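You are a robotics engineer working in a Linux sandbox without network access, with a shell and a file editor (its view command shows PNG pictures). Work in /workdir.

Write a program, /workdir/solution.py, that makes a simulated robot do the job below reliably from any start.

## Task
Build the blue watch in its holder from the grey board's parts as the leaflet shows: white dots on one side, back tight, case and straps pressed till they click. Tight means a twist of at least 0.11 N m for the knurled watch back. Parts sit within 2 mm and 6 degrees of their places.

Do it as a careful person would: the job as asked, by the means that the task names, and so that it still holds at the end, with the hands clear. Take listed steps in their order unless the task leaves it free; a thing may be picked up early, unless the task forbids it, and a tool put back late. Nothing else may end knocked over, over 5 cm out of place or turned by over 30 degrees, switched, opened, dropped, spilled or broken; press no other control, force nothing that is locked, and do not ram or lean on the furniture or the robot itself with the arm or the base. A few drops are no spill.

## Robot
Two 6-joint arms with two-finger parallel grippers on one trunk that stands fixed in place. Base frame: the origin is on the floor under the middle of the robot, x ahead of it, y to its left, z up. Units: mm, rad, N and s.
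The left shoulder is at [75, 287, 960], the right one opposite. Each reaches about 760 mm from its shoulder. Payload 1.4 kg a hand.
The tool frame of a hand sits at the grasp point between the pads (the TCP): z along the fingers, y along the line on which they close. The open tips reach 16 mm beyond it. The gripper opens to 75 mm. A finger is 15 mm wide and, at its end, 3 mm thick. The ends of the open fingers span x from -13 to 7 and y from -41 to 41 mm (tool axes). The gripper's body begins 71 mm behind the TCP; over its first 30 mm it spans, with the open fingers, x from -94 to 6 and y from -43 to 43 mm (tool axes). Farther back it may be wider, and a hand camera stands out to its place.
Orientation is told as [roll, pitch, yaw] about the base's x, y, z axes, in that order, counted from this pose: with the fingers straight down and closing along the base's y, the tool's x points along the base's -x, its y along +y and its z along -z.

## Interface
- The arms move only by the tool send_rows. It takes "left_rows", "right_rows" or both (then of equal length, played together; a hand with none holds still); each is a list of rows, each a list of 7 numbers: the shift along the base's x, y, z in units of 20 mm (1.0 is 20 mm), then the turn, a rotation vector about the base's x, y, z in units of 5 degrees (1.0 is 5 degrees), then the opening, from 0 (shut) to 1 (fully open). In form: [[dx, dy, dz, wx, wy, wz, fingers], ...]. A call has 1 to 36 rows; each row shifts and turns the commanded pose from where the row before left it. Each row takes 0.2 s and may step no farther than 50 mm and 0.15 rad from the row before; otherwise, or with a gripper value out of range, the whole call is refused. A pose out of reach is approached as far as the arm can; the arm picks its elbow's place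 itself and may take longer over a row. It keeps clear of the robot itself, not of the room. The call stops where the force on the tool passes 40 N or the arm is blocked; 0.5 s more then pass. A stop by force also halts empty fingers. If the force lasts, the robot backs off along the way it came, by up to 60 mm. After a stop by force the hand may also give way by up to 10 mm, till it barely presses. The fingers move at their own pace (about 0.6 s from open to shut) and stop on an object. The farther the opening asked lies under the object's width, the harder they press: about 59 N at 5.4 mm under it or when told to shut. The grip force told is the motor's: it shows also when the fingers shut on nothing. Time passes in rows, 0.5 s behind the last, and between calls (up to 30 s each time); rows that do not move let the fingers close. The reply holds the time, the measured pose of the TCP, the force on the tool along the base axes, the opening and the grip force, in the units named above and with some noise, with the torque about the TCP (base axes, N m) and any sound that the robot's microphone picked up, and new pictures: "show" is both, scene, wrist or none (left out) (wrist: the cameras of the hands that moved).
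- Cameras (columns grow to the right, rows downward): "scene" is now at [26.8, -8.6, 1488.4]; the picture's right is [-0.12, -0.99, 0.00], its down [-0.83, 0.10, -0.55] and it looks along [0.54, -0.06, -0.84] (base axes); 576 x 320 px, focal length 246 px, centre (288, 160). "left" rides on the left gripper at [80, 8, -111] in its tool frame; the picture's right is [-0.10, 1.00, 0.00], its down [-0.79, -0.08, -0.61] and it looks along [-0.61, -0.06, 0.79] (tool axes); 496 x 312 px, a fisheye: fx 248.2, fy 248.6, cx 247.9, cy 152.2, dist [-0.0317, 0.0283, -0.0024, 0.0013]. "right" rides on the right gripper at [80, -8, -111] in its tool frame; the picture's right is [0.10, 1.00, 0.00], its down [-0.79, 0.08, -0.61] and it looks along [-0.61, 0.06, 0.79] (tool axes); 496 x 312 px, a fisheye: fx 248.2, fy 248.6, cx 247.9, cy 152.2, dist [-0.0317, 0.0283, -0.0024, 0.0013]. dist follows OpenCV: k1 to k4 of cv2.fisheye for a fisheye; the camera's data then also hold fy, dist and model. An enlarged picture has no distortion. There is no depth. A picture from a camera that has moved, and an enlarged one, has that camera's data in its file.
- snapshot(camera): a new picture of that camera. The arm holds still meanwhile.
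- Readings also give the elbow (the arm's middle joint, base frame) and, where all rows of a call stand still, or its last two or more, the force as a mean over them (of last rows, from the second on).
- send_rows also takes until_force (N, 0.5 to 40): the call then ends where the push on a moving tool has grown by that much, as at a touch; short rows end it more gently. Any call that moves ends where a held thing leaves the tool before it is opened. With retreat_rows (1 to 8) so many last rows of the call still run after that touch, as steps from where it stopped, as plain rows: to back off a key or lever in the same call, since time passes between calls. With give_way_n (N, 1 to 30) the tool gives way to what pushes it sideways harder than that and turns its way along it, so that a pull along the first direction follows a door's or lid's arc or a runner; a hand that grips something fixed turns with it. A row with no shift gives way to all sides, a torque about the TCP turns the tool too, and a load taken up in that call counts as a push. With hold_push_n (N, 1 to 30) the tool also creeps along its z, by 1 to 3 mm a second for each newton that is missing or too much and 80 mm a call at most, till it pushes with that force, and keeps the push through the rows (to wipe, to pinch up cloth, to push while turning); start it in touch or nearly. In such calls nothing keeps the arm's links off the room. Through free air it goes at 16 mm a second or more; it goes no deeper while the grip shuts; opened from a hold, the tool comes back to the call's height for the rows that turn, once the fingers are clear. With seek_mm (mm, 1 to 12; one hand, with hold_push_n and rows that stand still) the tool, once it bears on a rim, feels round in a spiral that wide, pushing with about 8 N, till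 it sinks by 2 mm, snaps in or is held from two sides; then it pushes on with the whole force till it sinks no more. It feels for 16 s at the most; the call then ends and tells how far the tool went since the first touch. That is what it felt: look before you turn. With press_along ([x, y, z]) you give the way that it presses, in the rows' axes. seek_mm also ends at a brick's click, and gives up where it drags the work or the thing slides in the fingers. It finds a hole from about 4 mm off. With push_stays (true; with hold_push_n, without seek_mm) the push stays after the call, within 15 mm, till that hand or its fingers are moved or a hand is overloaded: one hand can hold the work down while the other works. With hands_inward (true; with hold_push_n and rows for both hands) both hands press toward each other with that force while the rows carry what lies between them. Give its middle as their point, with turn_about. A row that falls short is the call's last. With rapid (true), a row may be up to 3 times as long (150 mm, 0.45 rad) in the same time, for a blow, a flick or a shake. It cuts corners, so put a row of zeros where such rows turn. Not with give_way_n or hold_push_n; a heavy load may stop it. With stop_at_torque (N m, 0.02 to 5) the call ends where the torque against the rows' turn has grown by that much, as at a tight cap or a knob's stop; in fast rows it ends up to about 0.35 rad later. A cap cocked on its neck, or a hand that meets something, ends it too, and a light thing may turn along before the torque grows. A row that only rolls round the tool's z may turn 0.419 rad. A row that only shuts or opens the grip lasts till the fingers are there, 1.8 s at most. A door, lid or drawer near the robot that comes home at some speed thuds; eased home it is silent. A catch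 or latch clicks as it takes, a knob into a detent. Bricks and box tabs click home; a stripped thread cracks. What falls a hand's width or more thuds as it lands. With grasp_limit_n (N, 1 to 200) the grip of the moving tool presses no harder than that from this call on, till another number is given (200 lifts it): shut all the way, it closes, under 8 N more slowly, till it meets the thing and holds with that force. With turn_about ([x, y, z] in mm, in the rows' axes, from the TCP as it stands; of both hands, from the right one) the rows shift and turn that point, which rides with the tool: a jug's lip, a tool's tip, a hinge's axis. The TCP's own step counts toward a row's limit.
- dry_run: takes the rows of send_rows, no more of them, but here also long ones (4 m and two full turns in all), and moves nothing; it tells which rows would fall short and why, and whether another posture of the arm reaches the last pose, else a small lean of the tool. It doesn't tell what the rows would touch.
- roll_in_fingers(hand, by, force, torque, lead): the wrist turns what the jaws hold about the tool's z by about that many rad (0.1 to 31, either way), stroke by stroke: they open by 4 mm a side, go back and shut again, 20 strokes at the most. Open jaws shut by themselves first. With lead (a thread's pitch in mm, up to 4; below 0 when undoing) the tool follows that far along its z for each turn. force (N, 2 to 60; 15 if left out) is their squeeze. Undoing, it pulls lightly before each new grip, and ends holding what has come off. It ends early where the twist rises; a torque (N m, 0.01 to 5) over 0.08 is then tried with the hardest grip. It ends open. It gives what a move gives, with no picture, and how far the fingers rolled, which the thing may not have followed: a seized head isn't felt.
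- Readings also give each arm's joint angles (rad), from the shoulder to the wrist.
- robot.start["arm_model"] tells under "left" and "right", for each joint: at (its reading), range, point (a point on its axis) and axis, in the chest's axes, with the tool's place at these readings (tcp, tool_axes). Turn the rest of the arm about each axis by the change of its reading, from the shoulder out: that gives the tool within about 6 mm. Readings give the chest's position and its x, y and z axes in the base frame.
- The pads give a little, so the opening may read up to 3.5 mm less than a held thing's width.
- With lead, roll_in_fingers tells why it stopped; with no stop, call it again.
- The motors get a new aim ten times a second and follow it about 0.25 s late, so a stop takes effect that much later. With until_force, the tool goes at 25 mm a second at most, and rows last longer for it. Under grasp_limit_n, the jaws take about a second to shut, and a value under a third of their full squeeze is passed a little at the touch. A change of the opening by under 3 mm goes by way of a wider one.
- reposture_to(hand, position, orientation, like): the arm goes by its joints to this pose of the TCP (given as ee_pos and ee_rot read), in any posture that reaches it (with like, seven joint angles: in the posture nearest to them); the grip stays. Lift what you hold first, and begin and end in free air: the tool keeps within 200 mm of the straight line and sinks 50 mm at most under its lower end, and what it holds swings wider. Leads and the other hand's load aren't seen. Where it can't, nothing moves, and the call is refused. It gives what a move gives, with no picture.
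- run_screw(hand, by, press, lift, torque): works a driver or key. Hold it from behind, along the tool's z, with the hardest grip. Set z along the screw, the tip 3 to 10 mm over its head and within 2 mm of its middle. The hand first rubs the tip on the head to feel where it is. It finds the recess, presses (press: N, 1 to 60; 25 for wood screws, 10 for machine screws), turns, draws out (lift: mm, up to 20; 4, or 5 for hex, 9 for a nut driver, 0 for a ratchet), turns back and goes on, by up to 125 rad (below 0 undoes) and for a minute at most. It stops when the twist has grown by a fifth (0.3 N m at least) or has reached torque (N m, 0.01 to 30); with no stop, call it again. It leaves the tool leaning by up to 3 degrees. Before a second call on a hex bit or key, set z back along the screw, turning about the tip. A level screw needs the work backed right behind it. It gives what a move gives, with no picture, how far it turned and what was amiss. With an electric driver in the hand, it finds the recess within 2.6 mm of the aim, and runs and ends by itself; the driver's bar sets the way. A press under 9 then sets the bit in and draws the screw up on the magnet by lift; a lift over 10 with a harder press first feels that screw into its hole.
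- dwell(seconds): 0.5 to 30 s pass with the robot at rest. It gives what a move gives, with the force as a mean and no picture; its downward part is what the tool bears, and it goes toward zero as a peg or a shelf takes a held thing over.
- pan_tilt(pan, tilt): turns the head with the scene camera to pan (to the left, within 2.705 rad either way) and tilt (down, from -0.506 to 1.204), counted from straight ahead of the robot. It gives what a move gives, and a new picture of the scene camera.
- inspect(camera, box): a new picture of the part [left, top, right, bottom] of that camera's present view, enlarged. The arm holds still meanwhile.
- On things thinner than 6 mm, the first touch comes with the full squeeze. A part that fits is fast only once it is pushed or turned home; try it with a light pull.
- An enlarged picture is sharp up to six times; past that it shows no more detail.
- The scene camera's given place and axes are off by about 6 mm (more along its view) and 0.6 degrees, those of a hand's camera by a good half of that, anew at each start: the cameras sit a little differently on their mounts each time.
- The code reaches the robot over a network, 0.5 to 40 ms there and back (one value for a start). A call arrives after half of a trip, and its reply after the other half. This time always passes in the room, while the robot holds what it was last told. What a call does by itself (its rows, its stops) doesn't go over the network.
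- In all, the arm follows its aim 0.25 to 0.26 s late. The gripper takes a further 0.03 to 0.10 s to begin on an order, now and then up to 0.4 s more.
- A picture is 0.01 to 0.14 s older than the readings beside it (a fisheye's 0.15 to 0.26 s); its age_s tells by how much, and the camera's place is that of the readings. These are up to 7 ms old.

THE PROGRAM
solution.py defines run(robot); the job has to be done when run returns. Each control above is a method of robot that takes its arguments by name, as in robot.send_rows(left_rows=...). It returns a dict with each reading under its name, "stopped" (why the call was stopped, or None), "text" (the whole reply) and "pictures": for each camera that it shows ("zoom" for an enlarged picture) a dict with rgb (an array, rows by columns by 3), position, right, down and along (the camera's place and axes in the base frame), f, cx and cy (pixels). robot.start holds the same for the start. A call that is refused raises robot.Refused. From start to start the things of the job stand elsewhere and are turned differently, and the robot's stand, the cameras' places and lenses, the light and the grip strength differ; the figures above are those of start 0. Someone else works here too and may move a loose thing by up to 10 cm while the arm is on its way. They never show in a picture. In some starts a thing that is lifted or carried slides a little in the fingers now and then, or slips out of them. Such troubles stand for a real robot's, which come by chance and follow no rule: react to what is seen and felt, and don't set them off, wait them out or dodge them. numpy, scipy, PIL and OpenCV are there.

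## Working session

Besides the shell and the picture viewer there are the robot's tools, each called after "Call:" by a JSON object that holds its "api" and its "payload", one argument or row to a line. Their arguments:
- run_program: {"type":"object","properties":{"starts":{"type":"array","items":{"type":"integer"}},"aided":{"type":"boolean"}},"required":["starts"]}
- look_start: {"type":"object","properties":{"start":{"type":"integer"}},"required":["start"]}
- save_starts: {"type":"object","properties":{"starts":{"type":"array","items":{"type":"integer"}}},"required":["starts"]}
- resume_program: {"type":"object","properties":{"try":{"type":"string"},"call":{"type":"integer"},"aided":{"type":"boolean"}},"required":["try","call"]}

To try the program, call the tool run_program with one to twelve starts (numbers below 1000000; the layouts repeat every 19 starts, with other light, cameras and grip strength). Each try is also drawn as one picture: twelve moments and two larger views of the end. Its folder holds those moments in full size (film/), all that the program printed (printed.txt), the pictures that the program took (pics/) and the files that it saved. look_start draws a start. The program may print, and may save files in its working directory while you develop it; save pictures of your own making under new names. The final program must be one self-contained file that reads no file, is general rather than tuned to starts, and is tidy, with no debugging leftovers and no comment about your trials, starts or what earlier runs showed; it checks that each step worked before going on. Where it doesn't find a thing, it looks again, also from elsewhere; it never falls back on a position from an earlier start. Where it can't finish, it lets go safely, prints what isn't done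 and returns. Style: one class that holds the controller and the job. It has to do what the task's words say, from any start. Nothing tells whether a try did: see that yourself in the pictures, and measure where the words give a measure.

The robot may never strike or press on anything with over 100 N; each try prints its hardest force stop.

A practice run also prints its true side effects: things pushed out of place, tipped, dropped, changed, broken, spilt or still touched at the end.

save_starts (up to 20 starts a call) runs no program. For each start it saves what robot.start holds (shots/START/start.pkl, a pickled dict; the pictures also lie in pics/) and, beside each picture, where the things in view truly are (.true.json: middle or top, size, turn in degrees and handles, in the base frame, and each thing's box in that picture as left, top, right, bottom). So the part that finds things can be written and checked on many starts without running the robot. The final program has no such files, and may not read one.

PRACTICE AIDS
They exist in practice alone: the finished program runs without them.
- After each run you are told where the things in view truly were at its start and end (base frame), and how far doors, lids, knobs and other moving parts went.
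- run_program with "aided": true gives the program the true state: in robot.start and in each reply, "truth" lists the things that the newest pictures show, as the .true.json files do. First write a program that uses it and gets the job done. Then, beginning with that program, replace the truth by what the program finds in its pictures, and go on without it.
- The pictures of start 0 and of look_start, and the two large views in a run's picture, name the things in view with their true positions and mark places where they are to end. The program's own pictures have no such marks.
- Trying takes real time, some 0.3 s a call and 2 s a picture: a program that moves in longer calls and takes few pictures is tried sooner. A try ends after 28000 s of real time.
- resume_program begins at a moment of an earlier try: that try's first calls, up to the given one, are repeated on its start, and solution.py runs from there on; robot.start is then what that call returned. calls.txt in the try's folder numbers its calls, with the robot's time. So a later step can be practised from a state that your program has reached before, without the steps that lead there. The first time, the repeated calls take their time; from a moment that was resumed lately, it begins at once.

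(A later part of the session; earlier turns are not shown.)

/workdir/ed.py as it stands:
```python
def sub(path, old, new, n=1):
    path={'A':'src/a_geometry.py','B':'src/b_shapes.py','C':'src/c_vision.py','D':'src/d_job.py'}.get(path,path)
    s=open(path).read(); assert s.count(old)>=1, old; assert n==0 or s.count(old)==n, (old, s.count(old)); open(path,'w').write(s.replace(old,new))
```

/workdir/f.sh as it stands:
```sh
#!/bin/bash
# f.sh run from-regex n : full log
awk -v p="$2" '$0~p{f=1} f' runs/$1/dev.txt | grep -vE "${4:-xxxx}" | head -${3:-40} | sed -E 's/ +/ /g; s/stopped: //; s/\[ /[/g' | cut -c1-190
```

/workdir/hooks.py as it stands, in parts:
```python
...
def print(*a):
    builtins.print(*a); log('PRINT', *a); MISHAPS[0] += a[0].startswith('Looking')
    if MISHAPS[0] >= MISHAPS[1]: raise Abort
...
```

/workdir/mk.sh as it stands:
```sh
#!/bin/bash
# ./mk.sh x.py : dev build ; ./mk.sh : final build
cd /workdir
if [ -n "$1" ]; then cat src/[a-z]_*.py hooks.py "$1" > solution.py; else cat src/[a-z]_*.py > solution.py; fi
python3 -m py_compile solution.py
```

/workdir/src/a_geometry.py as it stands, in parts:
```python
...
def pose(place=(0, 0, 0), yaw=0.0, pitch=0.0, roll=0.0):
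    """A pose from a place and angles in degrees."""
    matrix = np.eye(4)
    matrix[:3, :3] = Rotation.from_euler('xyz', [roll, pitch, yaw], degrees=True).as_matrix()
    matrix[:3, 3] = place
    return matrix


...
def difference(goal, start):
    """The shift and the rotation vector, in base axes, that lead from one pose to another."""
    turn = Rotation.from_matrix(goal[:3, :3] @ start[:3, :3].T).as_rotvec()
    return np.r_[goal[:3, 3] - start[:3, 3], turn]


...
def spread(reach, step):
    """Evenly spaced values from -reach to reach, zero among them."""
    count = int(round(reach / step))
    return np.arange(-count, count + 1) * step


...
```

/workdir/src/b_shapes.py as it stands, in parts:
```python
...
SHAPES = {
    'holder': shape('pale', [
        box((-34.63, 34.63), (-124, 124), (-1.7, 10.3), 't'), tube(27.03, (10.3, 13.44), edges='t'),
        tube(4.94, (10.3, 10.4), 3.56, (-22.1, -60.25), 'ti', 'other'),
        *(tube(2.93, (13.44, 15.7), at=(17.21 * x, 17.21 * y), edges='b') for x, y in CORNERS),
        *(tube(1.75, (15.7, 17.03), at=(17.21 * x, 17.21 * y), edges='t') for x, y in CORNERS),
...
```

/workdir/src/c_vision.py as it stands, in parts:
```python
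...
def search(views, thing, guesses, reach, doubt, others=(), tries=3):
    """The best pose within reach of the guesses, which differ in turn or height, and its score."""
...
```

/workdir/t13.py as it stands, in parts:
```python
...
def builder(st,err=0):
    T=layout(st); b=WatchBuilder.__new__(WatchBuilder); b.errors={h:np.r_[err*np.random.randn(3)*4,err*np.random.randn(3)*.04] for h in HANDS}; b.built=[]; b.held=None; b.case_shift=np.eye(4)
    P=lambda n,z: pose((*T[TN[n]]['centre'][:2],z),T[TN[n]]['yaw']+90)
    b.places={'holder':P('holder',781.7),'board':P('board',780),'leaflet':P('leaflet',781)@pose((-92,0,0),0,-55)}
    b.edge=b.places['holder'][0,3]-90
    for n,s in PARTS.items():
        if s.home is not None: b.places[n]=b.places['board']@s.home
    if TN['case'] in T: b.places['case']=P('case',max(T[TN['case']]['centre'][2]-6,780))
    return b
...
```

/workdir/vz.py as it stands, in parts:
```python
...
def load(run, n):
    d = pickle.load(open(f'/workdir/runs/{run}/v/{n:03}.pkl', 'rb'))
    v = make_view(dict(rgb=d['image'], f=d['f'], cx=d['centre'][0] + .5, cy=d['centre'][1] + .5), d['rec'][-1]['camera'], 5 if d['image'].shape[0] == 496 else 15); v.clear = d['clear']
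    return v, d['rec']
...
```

```bash
cd /workdir && python3 - <<'EOF'
from ed import sub
sub('D', "miss[2] < 0.3 + 0.06 * count", "miss[2] < 0.15 + 0.07 * count")
EOF
cat > t27.py <<'EOF'
from vz import *
import re
for d in sorted(glob.glob('runs/03[5-8]_start*')):
    L = open(d + '/dev.txt').read().split('\n'); k = 0
    for i, l in enumerate(L):
        m = re.match(r'\s+\[(\d+), (\d+)\] search display n=27', l)
        if not m: continue
        k += 1
        if k > 2: break
        V = [load(d[5:], int(n)) for n in m.groups()]; views = [v for v, _ in V]; rec = [r for r in V[1][1] if r['name'] == 'display']
        seat = rec[0]['guesses'][0]; others = [(SHAPES[n], w) for n, w in rec[0]['others']]; thing = SHAPES['display']; yaws = spread(24, 8); t = time.time()
        seated, score = search(views, thing, [seat @ pose((0, 0, 0), yaw) for yaw in yaws], 1.5, (1, 1, 1, 1, 1, 2), others, 1)
        g = [seat @ pose((0, 0, z), yaw, pitch, roll) for z in (2, 5, 8) for yaw in yaws for pitch in spread(8, 8) for roll in spread(8, 8)]
        w2, s2 = search(views, thing, g, 8, (2, 2, 2, 4, 4, 4), others)
        f = lambda w: (difference(w, seat) * [1, 1, 1, 57, 57, 57]).round(1)
        print(d[5:], f(seated), round(score, 2), f(w2), round(s2, 2), f'{time.time() - t:.0f}s', L[i + 1].split('true')[-1][-22:])
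EOF
python3 t27.py | sed -E 's/ +/ /g; s/\[ /[/g'; sed -i 's/b.held=None;/b.held=None; b.misses=[];/' t13.py
```

```text
035_start1 [-0.4 -0.1 0.4 0.5 -0.1 6.4] 1.81 [-0.4 -0.1 0.4 0.7 -0.1 6.3] 1.82 16s 0.0, 802.0], -83.0, 0)
035_start1 [-0.4 -0.1 0.4 0.5 -0. 6.4] 1.83 [-0.5 -0.1 0.4 0.7 0. 6.3] 1.83 15s 0.0, 802.0], -83.0, 0)
037_start0 [-0. -0.1 0.4 0.3 -0.6 -1. ] 1.79 [-0.1 0.2 1. 0.2 1.4 -1.5] 1.77 14s 9.0, 802.0], -91.0, 0)
037_start12 [-0.6 -0.1 0.5 0. -0.1 -1.3] 1.69 [-1.9 0.5 2. 0.7 0.5 -1. ] 1.62 15s 0.0, 802.0], -91.0, 0)
037_start16 [-0.4 0. 0.4 0.3 -0.1 1.6] 1.9 [-0.4 0.1 0.5 0.4 -0.1 1.7] 1.9 12s 0.0, 802.0], -88.0, 0)
037_start4 [0. -0. 0.3 0.6 -0.3 -0.9] 1.69 [-1. 1.8 1.6 -1.5 -0.6 -1.9] 1.74 13s 0.0, 802.0], -91.0, 0)
037_start4 [-0.2 0.2 0.4 0.5 -0.3 0.1] 1.93 [-1.3 0.8 1.6 0.7 -0.1 -0.3] 1.77 16s 0.0, 802.0], -90.0, 0)
038_start0 [0.1 0.1 0.2 0.2 -0.4 2.3] 1.83 [0.1 0.2 0.2 0.3 -0.5 2.5] 1.83 11s 0.0, 802.0], -87.0, 0)
038_start0 [-0.3 0.2 0.2 0.1 -0.4 1.5] 1.87 [-0.3 0.2 0.2 0.3 -0.6 1.8] 1.87 12s 1.0, 802.0], -88.0, 0)
038_start14 [0.4 0.2 0.3 0.4 0. 5.4] 1.79 [-0.9 1. 1.8 0.9 0.5 5. ] 1.66 10s 0.0, 802.0], -85.0, 0)
038_start14 [-0.2 0.6 0.3 0.4 -0.1 2.3] 1.78 [-1.4 1.2 1.7 0.7 0. 2.1] 1.62 11s 1.0, 802.0], -87.0, 0)
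038_start3 [1.4 -1.5 -0.5 -0.1 0.1 -15.1] 1.63 [-0.1 -0.2 1.4 5.5 -1.8 -13.9] 1.88 11s .0, 803.0], -103.0, 5)
038_start3 [1.4 -1.6 -0.5 -0.2 0.1 -15.2] 1.64 [-0. -0.2 1.3 5.4 -1.9 -13.9] 1.92 11s .0, 803.0], -103.0, 5)
038_start4 [0.8 -1.3 -0.5 0.6 -0.9 -0.1] 1.73 [-0.3 -0.1 1.4 4.4 -2.8 2. ] 1.98 12s 0.0, 803.0], -87.0, 5)
038_start4 [0.7 -0.8 -0.5 -0.3 -0.5 0.1] 1.68 [-0.2 -0.1 1.4 4.5 -3. 2. ] 1.93 13s 9.0, 803.0], -87.0, 5)
038_start5 [2. -0.2 -0.3 -0.8 0.5 -0.2] 1.67 [-0.1 0.4 1.6 -3.4 2.9 -1.8] 1.79 14s 0.0, 803.0], -91.0, 5)
038_start5 [2. 0.8 -0.4 -0.2 0.4 -0.2] 1.65 [-0.2 1. 1.8 -1.5 2.5 -0.9] 1.74 14s 1.0, 803.0], -91.0, 5)
038_start8 [-0.4 -0.2 0.2 0.1 -0.2 0.1] 1.91 [-0.4 -0.2 0.3 0.1 -0.3 0.1] 1.91 15s 0.0, 802.0], -89.0, 0)
```

```bash
cd /workdir && python3 - <<'EOF'
from ed import sub
sub('D', "spread(24, 8) if thing.turns and", "spread(20, 10) if thing.turns and")
EOF
nproc; (for s in 7 9 10 11; do python3 t13.py $s & done; wait) | cut -c1-420; ./mk.sh x0.py
```

```text
2
11 beze:R(y33 l-25 s34)9>22,-120>L(y-135 l-0 s110)0 case:R(y79 l-0 s153)6>22,-120>L(y-75 l-5 s87)0 disp:R(y-102 l10 s43)4>22,-120>L(y-30 l-0 s64)0 ring:L(y-42 l-25 s41)2 back:R(y93 l-0 s43)7>22,-120>L(y-135 l0 s110)0 buck:R(y93 l-10 s79)2>22,-66>L(y-90 l-0 s111)0 hole:R(y-87 l-10 s117)2>22,-145>L(y-90 l-0 s64)0
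9 beze:R(y20 l-20 s35)4>45,-170>L(y60 l-0 s34)0 case:R(y18 l-0 s122)3>65,-170>L(y-15 l-20 s45)1 disp:R(y5 l-20 s49)2>30,-170>L(y-150 l0 s43)0 ring:R(y-85 l-0 s67)1>30,-170>L(y-150 l-0 s43)0 back:R(y65 l-0 s44)2>45,-170>L(y60 l-0 s34)0 buck:R(y-85 l-0 s70)1>31,-170>L(y-0 l-15 s45)1 hole:R(y-85 l-5 s124)1>22,-135>L(y-90 l-5 s50)0
7 beze:R(y-1 l-25 s50)8>22,-130>L(y45 l0 s65)0 case:R(y-3 l-20 s41)7>22,-10>L(y75 l-5 s144)0 disp:R(y104 l-0 s39)4>22,-130>L(y-150 l0 s78)0 ring:R(y-76 l-0 s58)4>22,-130>L(y15 l0 s44)0 back:R(y-76 l-0 s79)6>22,-130>L(y15 l0 s44)0 buck:R(y89 l-5 s94)2>22,-56>L(y-90 l-0 s86)0 hole:R(y-91 l-5 s141)1>22,-115>L(y-90 l-0 s49)0
10 beze:R(y106 l-0 s45)0>45,-170>L(y-150 l0 s64)0 case:R(y-42 l-0 s191)0>65,-170>L(y15 l-10 s42)0 disp:R(y-104 l-0 s77)0>45,-170>L(y30 l-0 s48)0 ring:R(y1 l-0 s70)0>45,-170>L(y30 l-0 s48)0 back:R(y1 l-0 s87)0>45,-170>L(y30 l-0 s48)0 buck:R(y-89 l-0 s133)0>31,-170>L(y-0 l-5 s50)0 hole:R(y-89 l-0 s185)1>22,-155>L(y-90 l-0 s51)0
```

Call:
{"api": "run_program", "payload": {
  "starts": [7,9,10,11,13,15,17,18,12,6,3,16],
  "aided": true
}}

```text
start 7: the program ran to its end; ended at 1914 s after 1289 calls; force stops 0; side effects: none; picture: runs/040_start7/film.png
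truly, at the start (base frame, mm): orange bezel middle [556.0, -96.0, 797.0], turned -91.0 degrees; round display board middle [553.0, -266.0, 798.0], turned -91.0 degrees; yellow retaining ring middle [489.0, -95.0, 797.0], turned -91.0 degrees; blue watch case middle [570.0, -437.0, 786.0], turned 37.0 degrees; knurled watch back middle [488.0, -170.0, 798.0], turned -91.0 degrees; buckle strap middle [486.0, -254.0, 797.0], turned -91.0 degrees; holed strap middle [437.0, -206.0, 797.0], turned 89.0 degrees; watch holder middle [460.0, 110.0, 793.0], turned -90.0 degrees; watch kit board middle [499.0, -180.0, 787.0], turned -91.0 degrees; watch leaflet middle [641.0, 193.0, 913.0], turned -87.0 degrees
truly, at the end (base frame, mm): orange bezel middle [460.0, 111.0, 798.0], turned 76.0 degrees; round display board middle [460.0, 110.0, 802.0], turned -90.0 degrees; blue watch case middle [460.0, 111.0, 803.0], turned -89.0 degrees; knurled watch back middle [460.0, 111.0, 810.0], turned 77.0 degrees; buckle strap middle [460.0, 44.0, 806.0], turned -91.0 degrees; holed strap middle [460.0, 190.0, 806.0], turned -90.0 degrees
truly, parts that move: bottom gift box lid turns from 0 (shut) to 150 (open) degrees: -0 at the start, -0 to -0 on the way, -0 at the end; top gift box lid turns from 0 (shut) to 150 (open) degrees: -0 at the start, -0 to -0 on the way, -0 at the end; press ram slides from 0 (shut) to 42 (open) mm: 0 at the start, 0 to 0 on the way, 0 at the end
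Looking again, since the left hand missed the holed strap.
The watch is built.

start 9: the program ran to its end; ended at 1867 s after 1256 calls; force stops 0; side effects: none; picture: runs/040_start9/film.png
truly, at the start (base frame, mm): orange bezel middle [565.0, -126.0, 797.0], turned -85.0 degrees; round display board middle [579.0, -295.0, 798.0], turned -85.0 degrees; blue watch case middle [421.0, -284.0, 791.0], turned 58.0 degrees; knurled watch back middle [505.0, -206.0, 798.0], turned -85.0 degrees; buckle strap middle [511.0, -290.0, 797.0], turned -85.0 degrees; holed strap middle [458.0, -247.0, 797.0], turned 95.0 degrees; watch holder middle [460.0, 110.0, 793.0], turned -90.0 degrees; watch kit board middle [517.0, -215.0, 787.0], turned -85.0 degrees; watch leaflet middle [643.0, 165.0, 913.0], turned -80.0 degrees; case back middle [680.0, -320.0, 785.0], turned -90.0 degrees; circuit board middle [685.0, -255.0, 790.0], turned -55.0 degrees; open watch head middle [685.0, -255.0, 789.0], turned -90.0 degrees; circuit board middle [690.0, -200.0, 790.0], turned -90.0 degrees; open watch head middle [690.0, -200.0, 789.0], turned -90.0 degrees
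truly, at the end (base frame, mm): orange bezel middle [395.0, 104.0, 783.0], turned -77.0 degrees; round display board middle [395.0, 104.0, 787.0], turned -91.0 degrees; blue watch case middle [395.0, 104.0, 788.0], turned -90.0 degrees; knurled watch back middle [395.0, 104.0, 795.0], turned 122.0 degrees; buckle strap middle [394.0, 38.0, 791.0], turned -91.0 degrees; holed strap middle [395.0, 183.0, 791.0], turned -90.0 degrees; watch holder middle [460.0, 110.0, 793.0], turned -90.0 degrees; watch kit board middle [517.0, -215.0, 787.0], turned -85.0 degrees; watch leaflet middle [643.0, 165.0, 913.0], turned -80.0 degrees; circuit board middle [690.0, -200.0, 790.0], turned -90.0 degrees; open watch head middle [690.0, -200.0, 789.0], turned -90.0 degrees; antistatic brush middle [719.0, -125.0, 786.0], turned 0.0 degrees; circuit board middle [685.0, -255.0, 790.0], turned -55.0 degrees; open watch head middle [685.0, -255.0, 789.0], turned -90.0 degrees; case back middle [680.0, -320.0, 785.0], turned -90.0 degrees; soldering mat middle [735.0, -275.0, 782.0], turned -90.0 degrees
truly, parts that move: top gift box lid turns from 0 (shut) to 150 (open) degrees: -0 at the start, -0 to -0 on the way, -0 at the end
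Looking again, since the holed strap slipped out of the left hand.
Looking again, since the holed strap does not come to rest over its seat.
Looking again, since the left hand missed the holed strap.
dev abort

start 10: the program ran to its end; ended at 1162 s after 770 calls; force stops 0; side effects: none; picture: runs/040_start10/film.png
truly, at the start (base frame, mm): orange bezel middle [512.0, -148.0, 797.0], turned -89.0 degrees; round display board middle [516.0, -318.0, 798.0], turned -89.0 degrees; yellow retaining ring middle [445.0, -149.0, 797.0], turned -89.0 degrees; blue watch case middle [356.0, -219.0, 791.0], turned -62.0 degrees; knurled watch back middle [447.0, -224.0, 798.0], turned -89.0 degrees; buckle strap middle [449.0, -309.0, 797.0], turned -89.0 degrees; holed strap middle [398.0, -263.0, 797.0], turned 91.0 degrees; watch kit board middle [459.0, -234.0, 787.0], turned -89.0 degrees; watch holder middle [410.0, 110.0, 793.0], turned -90.0 degrees; case back middle [630.0, -320.0, 785.0], turned -90.0 degrees; smudged case back middle [630.0, -368.0, 785.0], turned -90.0 degrees; circuit board middle [635.0, -255.0, 790.0], turned -55.0 degrees; open watch head middle [635.0, -255.0, 789.0], turned -90.0 degrees; watch leaflet middle [582.0, 220.0, 913.0], turned -94.0 degrees; circuit board middle [640.0, -200.0, 790.0], turned -90.0 degrees; open watch head middle [640.0, -200.0, 789.0], turned -90.0 degrees
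truly, at the end (base frame, mm): orange bezel middle [413.0, 108.0, 802.0], turned -177.0 degrees; round display board middle [412.0, 108.0, 806.0], turned 76.0 degrees; blue watch case middle [413.0, 108.0, 806.0], turned 77.0 degrees; knurled watch back middle [413.0, 108.0, 815.0], turned -12.0 degrees; buckle strap middle [449.0, -309.0, 797.0], turned -89.0 degrees; holed strap middle [398.0, -263.0, 797.0], turned 91.0 degrees; watch holder middle [410.0, 110.0, 793.0], turned -90.0 degrees; watch leaflet middle [582.0, 220.0, 913.0], turned -94.0 degrees; watch kit board middle [459.0, -234.0, 787.0], turned -89.0 degrees; antistatic brush middle [669.0, -125.0, 786.0], turned 0.0 degrees; circuit board middle [640.0, -200.0, 790.0], turned -90.0 degrees; open watch head middle [640.0, -200.0, 789.0], turned -90.0 degrees; circuit board middle [635.0, -255.0, 790.0], turned -55.0 degrees; bottom gift box lid middle [831.0, 11.0, 834.0], turned to -0.0 degrees (shut 0.0, open 150.0); open watch head middle [635.0, -255.0, 789.0], turned -90.0 degrees; bottom gift box middle [834.0, 10.0, 807.0], turned -94.0 degrees
truly, parts that move: test jig power switch slides from 0 (shut) to 12 (open) mm: 0 at the start, 0 to 0 on the way, 0 at the end; top gift box lid turns from 0 (shut) to 150 (open) degrees: -0 at the start, -0 to -0 on the way, -0 at the end; bottom gift box lid turns from 0 (shut) to 150 (open) degrees: -0 at the start, -0 to -0 on the way, -0 at the end
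Looking again, since the back does not come to rest over its seat.
Looking again, since the case has left its seat.
Looking again, since the case has left its seat.
dev abort

start 11: the program ran to its end; ended at 1375 s after 887 calls; force stops 0; side effects: none; picture: runs/040_start11/film.png
truly, at the start (base frame, mm): orange bezel middle [555.0, -44.0, 797.0], turned -87.0 degrees; round display board middle [563.0, -214.0, 798.0], turned -87.0 degrees; yellow retaining ring middle [488.0, -47.0, 797.0], turned -87.0 degrees; blue watch case middle [425.0, -365.0, 786.0], turned -121.0 degrees; knurled watch back middle [492.0, -122.0, 798.0], turned -87.0 degrees; buckle strap middle [495.0, -206.0, 797.0], turned -87.0 degrees; holed strap middle [443.0, -161.0, 797.0], turned 93.0 degrees; watch holder middle [460.0, 160.0, 793.0], turned -90.0 degrees; watch kit board middle [504.0, -131.0, 787.0], turned -87.0 degrees
truly, at the end (base frame, mm): orange bezel middle [460.0, 160.0, 798.0], turned 146.0 degrees; yellow retaining ring middle [460.0, 160.0, 804.0], turned -118.0 degrees; blue watch case middle [460.0, 160.0, 803.0], turned -90.0 degrees; knurled watch back middle [460.0, 160.0, 810.0], turned -92.0 degrees; buckle strap middle [459.0, 94.0, 806.0], turned -92.0 degrees; holed strap middle [459.0, 239.0, 806.0], turned -89.0 degrees; watch holder middle [460.0, 160.0, 793.0], turned -90.0 degrees
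truly, parts that move: press ram slides from 0 (shut) to 42 (open) mm: 0 at the start, 0 to 0 on the way, 0 at the end; press lever turns from 0 (shut) to 90 (open) degrees: -0 at the start, -0 to -0 on the way, -0 at the end; bottom gift box lid turns from 0 (shut) to 150 (open) degrees: -0 at the start, -0 to -0 on the way, -0 at the end
The watch is built.

start 13: the program ran to its end; ended at 1413 s after 970 calls; force stops 0; side effects: none; picture: runs/040_start13/film.png
truly, at the start (base frame, mm): orange bezel middle [551.0, -79.0, 797.0], turned -94.0 degrees; round display board middle [539.0, -248.0, 798.0], turned -94.0 degrees; yellow retaining ring middle [484.0, -74.0, 797.0], turned -94.0 degrees; blue watch case middle [402.0, -269.0, 792.0], turned 48.0 degrees; knurled watch back middle [479.0, -149.0, 798.0], turned -94.0 degrees; buckle strap middle [472.0, -233.0, 797.0], turned -94.0 degrees; holed strap middle [426.0, -182.0, 797.0], turned 86.0 degrees; watch holder middle [460.0, 160.0, 793.0], turned -90.0 degrees; watch kit board middle [490.0, -160.0, 787.0], turned -94.0 degrees; watch leaflet middle [648.0, 257.0, 913.0], turned -100.0 degrees
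truly, at the end (base frame, mm): orange bezel middle [460.0, 160.0, 798.0], turned 149.0 degrees; blue watch case middle [460.0, 160.0, 803.0], turned -90.0 degrees; knurled watch back middle [460.0, 160.0, 810.0], turned -88.0 degrees; buckle strap middle [459.0, 94.0, 806.0], turned -91.0 degrees; holed strap middle [460.0, 239.0, 806.0], turned -90.0 degrees; watch holder middle [460.0, 160.0, 793.0], turned -90.0 degrees
truly, parts that move: bottom gift box lid turns from 0 (shut) to 150 (open) degrees: -0 at the start, -0 to -0 on the way, -0 at the end; top gift box lid turns from 0 (shut) to 150 (open) degrees: -0 at the start, -0 to -0 on the way, -0 at the end
The watch is built.

start 15: the program ran to its end; ended at 859 s after 480 calls; force stops 0; side effects: none; picture: runs/040_start15/film.png
truly, at the start (base frame, mm): orange bezel middle [505.0, -134.0, 797.0], turned -84.0 degrees; round display board middle [523.0, -303.0, 798.0], turned -84.0 degrees; yellow retaining ring middle [438.0, -141.0, 797.0], turned -84.0 degrees; blue watch case middle [507.0, -505.0, 786.0], turned 148.0 degrees; knurled watch back middle [446.0, -216.0, 798.0], turned -84.0 degrees; buckle strap middle [455.0, -299.0, 797.0], turned -84.0 degrees; holed strap middle [400.0, -258.0, 797.0], turned 96.0 degrees; watch holder middle [410.0, 60.0, 793.0], turned -90.0 degrees; watch kit board middle [459.0, -224.0, 787.0], turned -84.0 degrees; watch leaflet middle [633.0, 162.0, 913.0], turned -92.0 degrees
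truly, at the end (base frame, mm): orange bezel middle [409.0, 60.0, 798.0], turned 59.0 degrees; round display board middle [523.0, -303.0, 798.0], turned -84.0 degrees; yellow retaining ring middle [438.0, -141.0, 797.0], turned -84.0 degrees; blue watch case middle [350.0, 172.0, 786.0], turned -90.0 degrees; knurled watch back middle [446.0, -216.0, 798.0], turned -84.0 degrees; buckle strap middle [455.0, -299.0, 797.0], turned -84.0 degrees; holed strap middle [400.0, -258.0, 797.0], turned 96.0 degrees; watch holder middle [410.0, 60.0, 793.0], turned -90.0 degrees; watch leaflet middle [633.0, 162.0, 913.0], turned -92.0 degrees; test jig power switch middle [645.0, 541.0, 827.0], slid to 0.0 (shut 0.0, open 12.0); watch kit board middle [459.0, -224.0, 787.0], turned -84.0 degrees
truly, parts that move: test jig power switch slides from 0 (shut) to 12 (open) mm: 0 at the start, 0 to 0 on the way, 0 at the end; test jig erase button slides from 0 (shut) to 2 (open) mm: -0 at the start, -0 to -0 on the way, -0 at the end; press ram slides from 0 (shut) to 42 (open) mm: 0 at the start, 0 to 0 on the way, 0 at the end; top gift box lid turns from 0 (shut) to 150 (open) degrees: -0 at the start, -0 to -0 on the way, -0 at the end; test jig test button slides from 0 (shut) to 2 (open) mm: -0 at the start, -0 to -0 on the way, -0 at the end
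Looking again, since the left hand missed the case.
Looking again, since the left hand missed the case.
Looking again, since the right hand missed the case.
dev abort

start 17: the program ran to its end; ended at 1481 s after 1075 calls; force stops 0; side effects: none; picture: runs/040_start17/film.png
truly, at the start (base frame, mm): orange bezel middle [505.0, 6.0, 797.0], turned -91.0 degrees; round display board middle [504.0, -164.0, 798.0], turned -91.0 degrees; yellow retaining ring middle [438.0, 7.0, 797.0], turned -91.0 degrees; blue watch case middle [354.0, -10.0, 792.0], turned -22.0 degrees; knurled watch back middle [438.0, -68.0, 798.0], turned -91.0 degrees; buckle strap middle [437.0, -153.0, 797.0], turned -91.0 degrees; holed strap middle [387.0, -105.0, 797.0], turned 89.0 degrees; watch kit board middle [449.0, -79.0, 787.0], turned -91.0 degrees; watch holder middle [410.0, 210.0, 793.0], turned -90.0 degrees; circuit board middle [635.0, -155.0, 790.0], turned -55.0 degrees; open watch head middle [635.0, -155.0, 789.0], turned -90.0 degrees; circuit board middle [640.0, -100.0, 790.0], turned -90.0 degrees; open watch head middle [640.0, -100.0, 789.0], turned -90.0 degrees; case back middle [630.0, -220.0, 785.0], turned -90.0 degrees; watch leaflet middle [620.0, 333.0, 913.0], turned -96.0 degrees; smudged case back middle [630.0, -268.0, 785.0], turned -90.0 degrees
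truly, at the end (base frame, mm): round display board middle [410.0, 210.0, 802.0], turned -89.0 degrees; yellow retaining ring middle [410.0, 209.0, 804.0], turned 121.0 degrees; blue watch case middle [410.0, 210.0, 803.0], turned -89.0 degrees; knurled watch back middle [410.0, 210.0, 810.0], turned 47.0 degrees; buckle strap middle [412.0, 143.0, 806.0], turned -88.0 degrees; holed strap middle [409.0, 289.0, 806.0], turned -89.0 degrees; watch holder middle [410.0, 210.0, 793.0], turned -90.0 degrees; watch leaflet middle [620.0, 333.0, 913.0], turned -96.0 degrees
truly, parts that move: top gift box lid turns from 0 (shut) to 150 (open) degrees: -0 at the start, -0 to -0 on the way, -0 at the end; press ram slides from 0 (shut) to 42 (open) mm: 0 at the start, 0 to 0 on the way, 0 at the end; press lever turns from 0 (shut) to 90 (open) degrees: -0 at the start, -0 to -0 on the way, -0 at the end
The watch is built.

start 18: the program ran to its end; ended at 1095 s after 709 calls; force stops 0; side effects: none; picture: runs/040_start18/film.png
truly, at the start (base frame, mm): orange bezel middle [531.0, -13.0, 797.0], turned -95.0 degrees; round display board middle [515.0, -183.0, 798.0], turned -95.0 degrees; yellow retaining ring middle [464.0, -7.0, 797.0], turned -95.0 degrees; blue watch case middle [368.0, -112.0, 791.0], turned -132.0 degrees; knurled watch back middle [457.0, -82.0, 798.0], turned -95.0 degrees; buckle strap middle [450.0, -166.0, 797.0], turned -95.0 degrees; holed strap middle [404.0, -114.0, 797.0], turned 85.0 degrees; watch holder middle [410.0, 210.0, 793.0], turned -90.0 degrees; watch kit board middle [468.0, -93.0, 787.0], turned -95.0 degrees; watch leaflet middle [605.0, 321.0, 913.0], turned -92.0 degrees; press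 ram middle [680.0, -565.0, 883.0], slid to 0.0 (shut 0.0, open 42.0)
truly, at the end (base frame, mm): orange bezel middle [410.0, 210.0, 798.0], turned -151.0 degrees; round display board middle [410.0, 210.0, 802.0], turned -93.0 degrees; blue watch case middle [410.0, 210.0, 803.0], turned -91.0 degrees; knurled watch back middle [410.0, 210.0, 810.0], turned 46.0 degrees; buckle strap middle [408.0, 143.0, 806.0], turned -92.0 degrees; holed strap middle [411.0, 289.0, 806.0], turned -91.0 degrees; watch holder middle [410.0, 210.0, 793.0], turned -90.0 degrees; watch leaflet middle [605.0, 321.0, 913.0], turned -92.0 degrees; test jig power switch middle [645.0, 691.0, 827.0], slid to 0.0 (shut 0.0, open 12.0)
truly, parts that move: press ram slides from 0 (shut) to 42 (open) mm: 0 at the start, 0 to 0 on the way, 0 at the end; bottom gift box lid turns from 0 (shut) to 150 (open) degrees: -0 at the start, -0 to -0 on the way, -0 at the end; top gift box lid turns from 0 (shut) to 150 (open) degrees: -0 at the start, -0 to -0 on the way, -0 at the end; press lever turns from 0 (shut) to 90 (open) degrees: -0 at the start, -0 to -0 on the way, -0 at the end; test jig power switch slides from 0 (shut) to 12 (open) mm: 0 at the start, 0 to 0 on the way, 0 at the end
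The watch is built.

start 12: the program ran to its end; ended at 1491 s after 957 calls; force stops 0; side effects: none; picture: runs/040_start12/film.png
truly, at the start (base frame, mm): orange bezel middle [559.0, -183.0, 797.0], turned -88.0 degrees; round display board middle [566.0, -352.0, 798.0], turned -88.0 degrees; blue watch case middle [602.0, -545.0, 786.0], turned -176.0 degrees; knurled watch back middle [495.0, -260.0, 798.0], turned -88.0 degrees; buckle strap middle [498.0, -344.0, 797.0], turned -88.0 degrees; holed strap middle [446.0, -299.0, 797.0], turned 92.0 degrees; watch holder middle [460.0, 10.0, 793.0], turned -90.0 degrees; watch kit board middle [507.0, -270.0, 787.0], turned -88.0 degrees; watch leaflet middle [659.0, 137.0, 913.0], turned -98.0 degrees
truly, at the end (base frame, mm): orange bezel middle [460.0, 10.0, 798.0], turned -167.0 degrees; blue watch case middle [460.0, 10.0, 803.0], turned -91.0 degrees; knurled watch back middle [460.0, 10.0, 810.0], turned -91.0 degrees; buckle strap middle [460.0, -56.0, 806.0], turned -90.0 degrees; holed strap middle [460.0, 89.0, 806.0], turned -89.0 degrees; watch kit board middle [507.0, -270.0, 787.0], turned -88.0 degrees
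truly, parts that move: test jig power switch slides from 0 (shut) to 12 (open) mm: 0 at the start, 0 to 0 on the way, 0 at the end; press ram slides from 0 (shut) to 42 (open) mm: 0 at the start, 0 to 0 on the way, 0 at the end; top gift box lid turns from 0 (shut) to 150 (open) degrees: -0 at the start, -0 to -0 on the way, -0 at the end
The watch is built.

start 6: the program ran to its end; ended at 1489 s after 977 calls; force stops 0; side effects: none; picture: runs/040_start6/film.png
truly, at the start (base frame, mm): orange bezel middle [528.0, -136.0, 797.0], turned -90.0 degrees; round display board middle [529.0, -306.0, 798.0], turned -90.0 degrees; yellow retaining ring middle [461.0, -137.0, 797.0], turned -90.0 degrees; blue watch case middle [463.0, -427.0, 786.0], turned 135.0 degrees; knurled watch back middle [462.0, -212.0, 798.0], turned -90.0 degrees; buckle strap middle [462.0, -296.0, 797.0], turned -90.0 degrees; holed strap middle [412.0, -249.0, 797.0], turned 90.0 degrees; watch holder middle [410.0, 60.0, 793.0], turned -90.0 degrees; watch leaflet middle [623.0, 175.0, 913.0], turned -88.0 degrees; watch kit board middle [474.0, -222.0, 787.0], turned -90.0 degrees
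truly, at the end (base frame, mm): orange bezel middle [410.0, 60.0, 798.0], turned 44.0 degrees; round display board middle [410.0, 60.0, 802.0], turned -95.0 degrees; yellow retaining ring middle [410.0, 60.0, 804.0], turned 84.0 degrees; blue watch case middle [410.0, 60.0, 803.0], turned -91.0 degrees; knurled watch back middle [410.0, 60.0, 810.0], turned -60.0 degrees; buckle strap middle [409.0, -6.0, 806.0], turned -90.0 degrees; holed strap middle [411.0, 139.0, 806.0], turned -90.0 degrees; test jig power switch middle [645.0, 541.0, 827.0], slid to 0.0 (shut 0.0, open 12.0); watch kit board middle [474.0, -222.0, 787.0], turned -90.0 degrees
truly, parts that move: test jig power switch slides from 0 (shut) to 12 (open) mm: 0 at the start, 0 to 0 on the way, 0 at the end; test jig erase button slides from 0 (shut) to 2 (open) mm: -0 at the start, -0 to -0 on the way, -0 at the end; bottom gift box lid turns from 0 (shut) to 150 (open) degrees: -0 at the start, -0 to -0 on the way, -0 at the end
The watch is built.

start 3: the program ran to its end; ended at 1767 s after 1178 calls; force stops 0; side effects: none; picture: runs/040_start3/film.png
truly, at the start (base frame, mm): orange bezel middle [563.0, -102.0, 797.0], turned -95.0 degrees; round display board middle [549.0, -272.0, 798.0], turned -95.0 degrees; yellow retaining ring middle [495.0, -97.0, 798.0], turned -95.0 degrees; blue watch case middle [458.0, -87.0, 795.0], turned 5.0 degrees; knurled watch back middle [490.0, -172.0, 798.0], turned -95.0 degrees; buckle strap middle [483.0, -256.0, 797.0], turned -95.0 degrees; holed strap middle [437.0, -205.0, 797.0], turned 85.0 degrees; watch holder middle [460.0, 160.0, 793.0], turned -90.0 degrees; watch kit board middle [501.0, -183.0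, 787.0], turned -95.0 degrees
truly, at the end (base frame, mm): round display board middle [461.0, 161.0, 802.0], turned -88.0 degrees; blue watch case middle [460.0, 160.0, 803.0], turned -90.0 degrees; knurled watch back middle [460.0, 160.0, 810.0], turned -12.0 degrees; buckle strap middle [460.0, 94.0, 806.0], turned -90.0 degrees; holed strap middle [460.0, 239.0, 806.0], turned -90.0 degrees; watch holder middle [460.0, 160.0, 793.0], turned -90.0 degrees
truly, parts that move: bottom gift box lid turns from 0 (shut) to 150 (open) degrees: -0 at the start, -0 to -0 on the way, -0 at the end; top gift box lid turns from 0 (shut) to 150 (open) degrees: -0 at the start, -0 to -0 on the way, -0 at the end
Looking again, since the holed strap is not where it was.
The watch is built.

start 16: the program ran to its end; ended at 1473 s after 906 calls; force stops 0; side effects: none; picture: runs/040_start16/film.png
truly, at the start (base frame, mm): orange bezel middle [525.0, -331.0, 797.0], turned -94.0 degrees; round display board middle [514.0, -501.0, 798.0], turned -94.0 degrees; yellow retaining ring middle [459.0, -327.0, 797.0], turned -94.0 degrees; blue watch case middle [369.0, -351.0, 791.0], turned 54.0 degrees; knurled watch back middle [453.0, -401.0, 798.0], turned -94.0 degrees; buckle strap middle [448.0, -486.0, 797.0], turned -94.0 degrees; holed strap middle [401.0, -435.0, 797.0], turned 86.0 degrees; watch holder middle [410.0, 10.0, 793.0], turned -90.0 degrees; watch leaflet middle [608.0, 95.0, 913.0], turned -87.0 degrees; watch kit board middle [465.0, -412.0, 787.0], turned -94.0 degrees; test jig power switch middle [645.0, 491.0, 827.0], slid to 0.0 (shut 0.0, open 12.0)
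truly, at the end (base frame, mm): orange bezel middle [410.0, 10.0, 798.0], turned 179.0 degrees; round display board middle [410.0, 10.0, 802.0], turned -91.0 degrees; yellow retaining ring middle [410.0, 10.0, 804.0], turned 147.0 degrees; blue watch case middle [410.0, 10.0, 803.0], turned -91.0 degrees; knurled watch back middle [410.0, 10.0, 810.0], turned 0.0 degrees; buckle strap middle [409.0, -56.0, 806.0], turned -91.0 degrees; holed strap middle [342.0, 68.0, 783.0], turned -89.0 degrees; watch kit board middle [465.0, -412.0, 787.0], turned -94.0 degrees
truly, parts that move: test jig power switch slides from 0 (shut) to 12 (open) mm: 0 at the start, 0 to 0 on the way, 0 at the end; top gift box lid turns from 0 (shut) to 150 (open) degrees: -0 at the start, -0 to -0 on the way, -0 at the end
Looking again, since the left hand missed the holed strap.
Looking again, since the holder and the board are not to be seen.
Looking again, since the holder and the board are not to be seen.
dev abort
```

```bash
cd /workdir; ./f.sh 040_start10 '^drop_in back' 50 'search (holder|case)|TRUTH'
```

```text
drop_in back @call 484 t=768.5 real 834
 [62] search back n=1 r=2.5 score 1.69 [421.91 96.62 828.19] rpy[0.7 0.2 -0.6] moved [-0.07 -0.09 0.61] 0.1s
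 seen [-0.82 -1.11 21.19 0.75 0.24 -0.2 ] case [0.42 0.37 0. ] rpy[0. 0. -0.1]
 settle True in 2: miss [-0.74 -0.15 0.91 -0.18 0.27 -0.08] F -0.7
 [63] search back n=1 r=2.5 score 1.65 [424.21 98.5 813.11] rpy[0.3 -0.3 -0.4] moved [0.01 0.06 0.12] 0.1s
 seen [1.54 0.92 6.11 0.25 -0.29 0.2 ] case [0.36 0.22 0. ] rpy[0. 0. -0.3]
 settle True in 8: miss [0.25 0.07 0.81 0.17 -0.16 -1.55] F -0.7
 [64] search back n=1 r=2.5 score 1.60 [421.87 97.33 811.53] rpy[-0.4 0.2 0.9] moved [-0.01 -0.11 -0.12] 0.1s
 seen [-0.04 0.77 4.54 -0.36 0.16 1.34] case [-0.4 -0.8 0. ] rpy[0. 0. -0.1]
 settle True in 3: miss [0.11 -0.07 1.15 0.64 -0.35 -1.21] F -0.2
 [65] search back n=1 r=2.5 score 1.61 [422.26 97.84 811.37] rpy[-0.5 0.4 1. ] moved [0. -0.04 -0.09] 0.1s
 seen [0.18 1.16 4.37 -0.52 0.37 1.2 ] case [-0.23 -0.68 0. ] rpy[0. 0. 0.1]
 settle False in 12: miss [0.39 1.02 -0.26 1.24 -0.2 -2.6 ] F -1.6
 [66] search back n=1 r=2.5 score 1.61 [422.36 95.99 813.27] rpy[-1.2 0.3 2.4] moved [-0.02 0.05 0.05] 0.2s
 seen [0.32 -1.55 6.27 -1.19 0.26 2.36] case [-0.28 0.18 0. ] rpy[0. 0. 0.3]
 settle True in 7: miss [0.2 0.16 -0.58 0.92 0.04 -4.92] F -1.0
 [67] search back n=1 r=2.5 score 1.60 [422.04 96.54 814.04] rpy[-1. 0.1 5. ] moved [-0.04 0.01 0.04] 0.2s
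 seen [0.22 -1.02 7.04 -0.96 0.02 5.11] case [-0.5 0.19 0. ] rpy[0. 0. 0.2]
 settle True in 1: miss [0.23 0.32 -1.26 0.76 -0.22 -4. ] F -1.0
 [68] search back n=1 r=2.5 score 1.62 [421.27 97.66 814.43] rpy[-0.6 0.2 4. ] moved [0.01 0.08 0.06] 0.1s
 seen [0.04 2.5 7.43 -0.65 0.21 4.72] case [-1.07 -2.21 0. ] rpy[0. 0. -0.4]
 settle True in 1: miss [0.1 -0.34 -0.65 1.31 -0.67 -2.97] F -0.9
 [69] search back n=1 r=2.5 score 1.60 [421.06 96.07 814.29] rpy[-1.1 0.8 2.2] moved [0. 0.03 0.04] 0.1s
 seen [-0.16 -0.74 7.29 -1.11 0.74 2.85] case [-1.09 -0.56 0. ] rpy[0. 0. -0.3]
 settle True in 1: miss [0.24 0.41 -0.68 1.06 -0.7 -2.67] F -0.1
 [70] search back n=1 r=2.5 score 1.58 [420.87 96.26 814.15] rpy[-1.1 0.8 2. ] moved [-0.02 -0.04 -0.07] 0.1s
 seen [-0.98 0.87 7.15 -1.1 0.81 2.38] case [-0.45 -1.98 0. ] rpy[0. 0. -0.1]
 settle True in 6: miss [0.46 -0.4 -0.18 0.54 -0.59 0.41] F 2.1
 [71] search back n=1 r=2.5 score 1.60 [421.14 95.87 813.31] rpy[-0.8 0.5 -0.7] moved [0.04 -0.06 -0.04] 0.0s
 seen [-1.85 -1.65 6.32 -0.84 0.49 -0.4 ] case [0.67 0.16 0. ] rpy[0. 0. -0.]
 settle True in 6: miss [0.45 -0.22 -0.44 -0.07 -0.45 4.43] F 0.3
 [72] search back n=1 r=2.5 score 1.62 [421.47 95.57 813.7 ] rpy[-0.2 0.3 -5. ] moved [0.01 -0.01 0.06] 0.1s
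 seen [-2.65 0.34 6.7 -0.2 0.28 -4.86] case [1.82 -2.12 0. ] rpy[0. 0. 0.2]
 settle True in 4: miss [-0.01 -0.47 -0.39 -0.13 0.41 5.74] F 2.3
 [73] search back n=1 r=2.5 score 1.63 [423.72 95.8 813.96] rpy[0.3 -0.4 -5.8] moved [0.01 0.01 -0.02] 0.1s
 seen [0.52 -2.2 6.96 0.24 -0.37 -5.5 ] case [0.88 0.64 0. ] rpy[0. 0. -0.]
 settle True in 7: miss [0.47 -0.49 -0.89 -0.85 0.85 1.98] F 0.6
 [74] search back n=1 r=2.5 score 1.60 [423.84 98.94 814.18] rpy[1. -0.9 -2.3] moved [-0. -0.03 0. ] 0.1s
 seen [1.75 2.4 7.19 0.96 -0.9 -3. ] case [-0.22 -0.82 0. ] rpy[0. 0. 1.]
 settle True in 3: miss [-0.02 -0.54 -0.45 -0.38 0.24 3.52] F 0.2
 [75] search back n=1 r=2.5 score 1.63 [422.76 97.88 813.95] rpy[0.3 -0.4 -2.8] moved [0. -0.03 -0.09] 0.1s
 seen [1.76 2.17 6.96 0.28 -0.38 -2.9 ] case [-1.3 -1.66 0. ] rpy[0. 0. 0.4]
 settle True in 7: miss [-0.23 -0.13 -0.02 0.86 0.26 -1.37] F 0.6
 [76] search back n=1 r=2.5 score 1.63 [421.74 95.87 813.14] rpy[-0.9 -0.2 1.4] moved [-0.04 -0.03 -0.03] 0.1s
 seen [0.2 -1.63 6.14 -0.87 -0.2 2.65] case [-0.78 0.14 0. ] rpy[0. 0. -1.]
 settle True in 6: miss [0.37 0.15 -0.57 0.03 -0.17 0.09] F -0.5
 [77] search back n=1 r=2.5 score 1.62 [420.99 97.81 813.93] rpy[-0.1 0.2 -1.1] moved [0.02 0.04 0.02] 0.0s
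 seen [-1.1 2.21 6.93 -0.13 0.22 0.11] case [-0.22 -1.77 0. ] rpy[0. 0. -0.9]
 settle True in 5: miss [0.65 0.07 -0.13 0.56 -0.44 1.49] F 1.3
 [78] search back n=1 r=2.5 score 1.63 [421.09 95.8 813.51] rpy[-0.5 0.6 -2.7] moved [-0.01 0.05 0.09] 0.1s
```

```bash
cd /workdir && ./f.sh 040_start15 '^mount case' 70 'search (holder|board|leaflet|display|ring|back|buckle|holed)|TRUTH|fingers|errors|calibrate'
```

```text
mount case @call 109 t=186.6 real 206
 plan left inf
 plan right 6.5
take right case @call 113 t=200.6 real 217
 plan right 6.5
 [20] search case n=49 r=25 score 1.98 [496.64 -495.08 781.96] rpy[0.1 -1.1 -122.4] moved [5.81 -4.15 1.96] 3.0s
 plan right 6.5
 [21] search case n=9 r=8 score 1.95 [490.81 -490.57 779.52] rpy[0.1 -1.1 -122.5] moved [-0.02 0.37 -0.48] 0.8s
 settle True in 2: miss [-0.15 0.11 0.16 0.5 -0.47 -0.01] F -0.1
 settle True in 4: miss [-0.48 0.22 0.43 0.52 -0.63 0.22] F 0.7
 held [4.62 0. 22.39] rpy[172.5 -7.2 -129.5] w 38.5 55.3 tool [499.87 -495.97 866.7 ] rpy[-0.4 -10.7 -72.4] true (133, [510.0, -507.0, 848.0], 143.0, 1)
put_down @call 133 t=229.5 real 245
 [22] search case n=1 r=2.5 score 1.86 [335.64 99.43 809.28] rpy[0.4 -0.4 -19.3] moved [0.63 0.69 0.2 ] 0.7s
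 release [335.54 99.97 786.53] rpy[0.1 -0.3 -15. ] F -0.4
 moved in release [-0.2 -0.4 -1.1 -0.1 0.1 0.1]
 [23] search case n=1 r=15 score 1.55 [343.04 100.08 780. ] rpy[0.1 -0. -15.6] moved [7.49 0.12 0. ] 0.3s
 plan left 26.9
 plan right 6.9
take right case @call 147 t=259.4 real 274
 plan right 6.9
 [24] search case n=49 r=25 score 1.99 [336.07 100.07 785.57] rpy[0.6 0.1 -15.4] moved [-6.97 -0.01 5.57] 9.8s
 plan right 6.9
 [25] search case n=9 r=8 score 1.98 [343. 99.84 780.37] rpy[0.6 -0. -15.4] moved [-0.03 -0.24 0.37] 2.2s
 settle True in 1: miss [-0.63 -0.57 -1.69 0.15 0.35 -0.04] F -0.5
 settle True in 4: miss [-0.41 -0.11 -0.33 0.36 0.26 -0.09] F 1.2
 held [4.96 0. 23.87] rpy[172.7 -6.7 -129.6] w 38.5 55.7 tool [337.48 100.8 868.03] rpy[-0.6 -9.7 34.7] true (168, [351.0, 91.0, 844.0], -110.0, 0)
put_down @call 168 t=295.8 real 317
 [26] search case n=1 r=2.5 score 1.64 [336.36 101.29 811.02] rpy[0.4 -0.3 -16.5] moved [0.99 1. 0.56] 0.2s
 release [336.28 101.05 786.74] rpy[0.7 -0.4 -14.7] F 0.3
 moved in release [-0.3 -0.4 -0.1 -0.1 0. -0.1]
 [27] search case n=1 r=15 score 1.57 [343.34 100.8 780.01] rpy[0.1 -0. -18.6] moved [7.06 -0.25 0.01] 0.7s
 plan left 26.6
 plan right 6.8
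take right case @call 185 t=323.2 real 348
 plan right 6.8
 [28] search case n=49 r=25 score 1.98 [336.19 100.83 785.92] rpy[0.5 0.1 -18.3] moved [-7.16 0.04 5.9 ] 7.9s
 plan right 6.8
 [29] search case n=9 r=8 score 1.98 [343.33 100.17 780.51] rpy[0.5 -0.1 -18.2] moved [-0.01 -0.62 0.5 ] 3.0s
 settle True in 4: miss [-0.43 -0.31 0.88 0.33 0.65 0.19] F -0.4
 settle True in 1: miss [0.21 0.45 0.34 0.52 0.52 0.19] F 0.2
 held [3.6 0. 21.53] rpy[172.6 -7.2 -129.7] w 38.9 55.7 tool [336.56 100.46 870.08] rpy[-0.7 -10.6 31.9] true (205, [350.0, 90.0, 848.0], -108.0, 0)
put_down @call 205 t=360.4 real 386
 [30] search case n=1 r=2.5 score 1.88 [333.77 100.73 810.15] rpy[0.3 0. -15.3] moved [-0.09 0.27 -0.41] 0.2s
 release [335.98 104.78 788.72] rpy[0.8 -0.3 -15. ] F -0.7
 moved in release [-0. -0.4 -0.2 -0.1 0.1 0.2]
 [31] search case n=1 r=15 score 1.57 [344.12 105.21 780.01] rpy[0.1 -0. -15.8] moved [8.15 0.43 0.01] 0.1s
take left case @call 221 t=386.7 real 411
 plan left 30.7
 [32] search case n=49 r=25 score 1.96 [342.61 104.87 780.92] rpy[0.1 0.5 -15.7] moved [-1.51 -0.34 0.91] 8.7s
 plan left 30.7
 [33] search case n=9 r=8 score 1.89 [344.71 104.25 780.42] rpy[0.2 0.3 -15.6] moved [0.58 -0.96 0.41] 2.3s
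 settle True in 2: miss [-0.81 0.64 -1.62 0.19 0.26 0.1 ] F 2.5
 settle False in 3: miss [-0.92 0.6 -4.63 -0.25 0.21 -0.36] F 7.7
PRINT Looking again, since the left hand missed the case.
survey @call 240 t=415.4 real 439
spot case @call 260 t=467.9 real 510
 [40] search case n=36 r=(155, 290) score 0.87 [596.46 -207.73 782.57] rpy[-0. -0. -67.2] moved [158.04 6.67 0.01] 8.6s
 [41] search case n=36 r=(155, 290) score 1.45 [342.88 104.87 782.55] rpy[0. -0. -15.8] moved [-95.54 19.26 -0.02] 5.7s
mount case @call 262 t=467.9 real 527
 plan left 42.8
 plan right 7.1
take right case @call 262 t=467.9 real 531
 plan right 7.1
 [42] search case n=49 r=25 score 1.97 [336.77 106.21 786.11] rpy[0.7 0.1 -15.4] moved [-7.26 0.97 6.11] 7.3s
 plan right 7.0
 [43] search case n=9 r=8 score 1.99 [344.21 104.79 779.59] rpy[0.6 -0. -15.4] moved [0.17 -0.46 -0.41] 2.7s
 settle True in 1: miss [0.37 -0.66 -1.67 -0.04 -0.03 -0.07] F 0.4
 settle True in 2: miss [0.36 -0.16 -0.18 0.27 0.3 -0.11] F 0.1
 held [3.82 0. 22.86] rpy[172.5 -6.7 -129.4] w 38.9 56.4 tool [336.63 106.14 865.86] rpy[-0.4 -10.1 34.3] true (283, [350.0, 95.0, 843.0], -107.0, 0)
put_down @call 283 t=508.2 real 573
```

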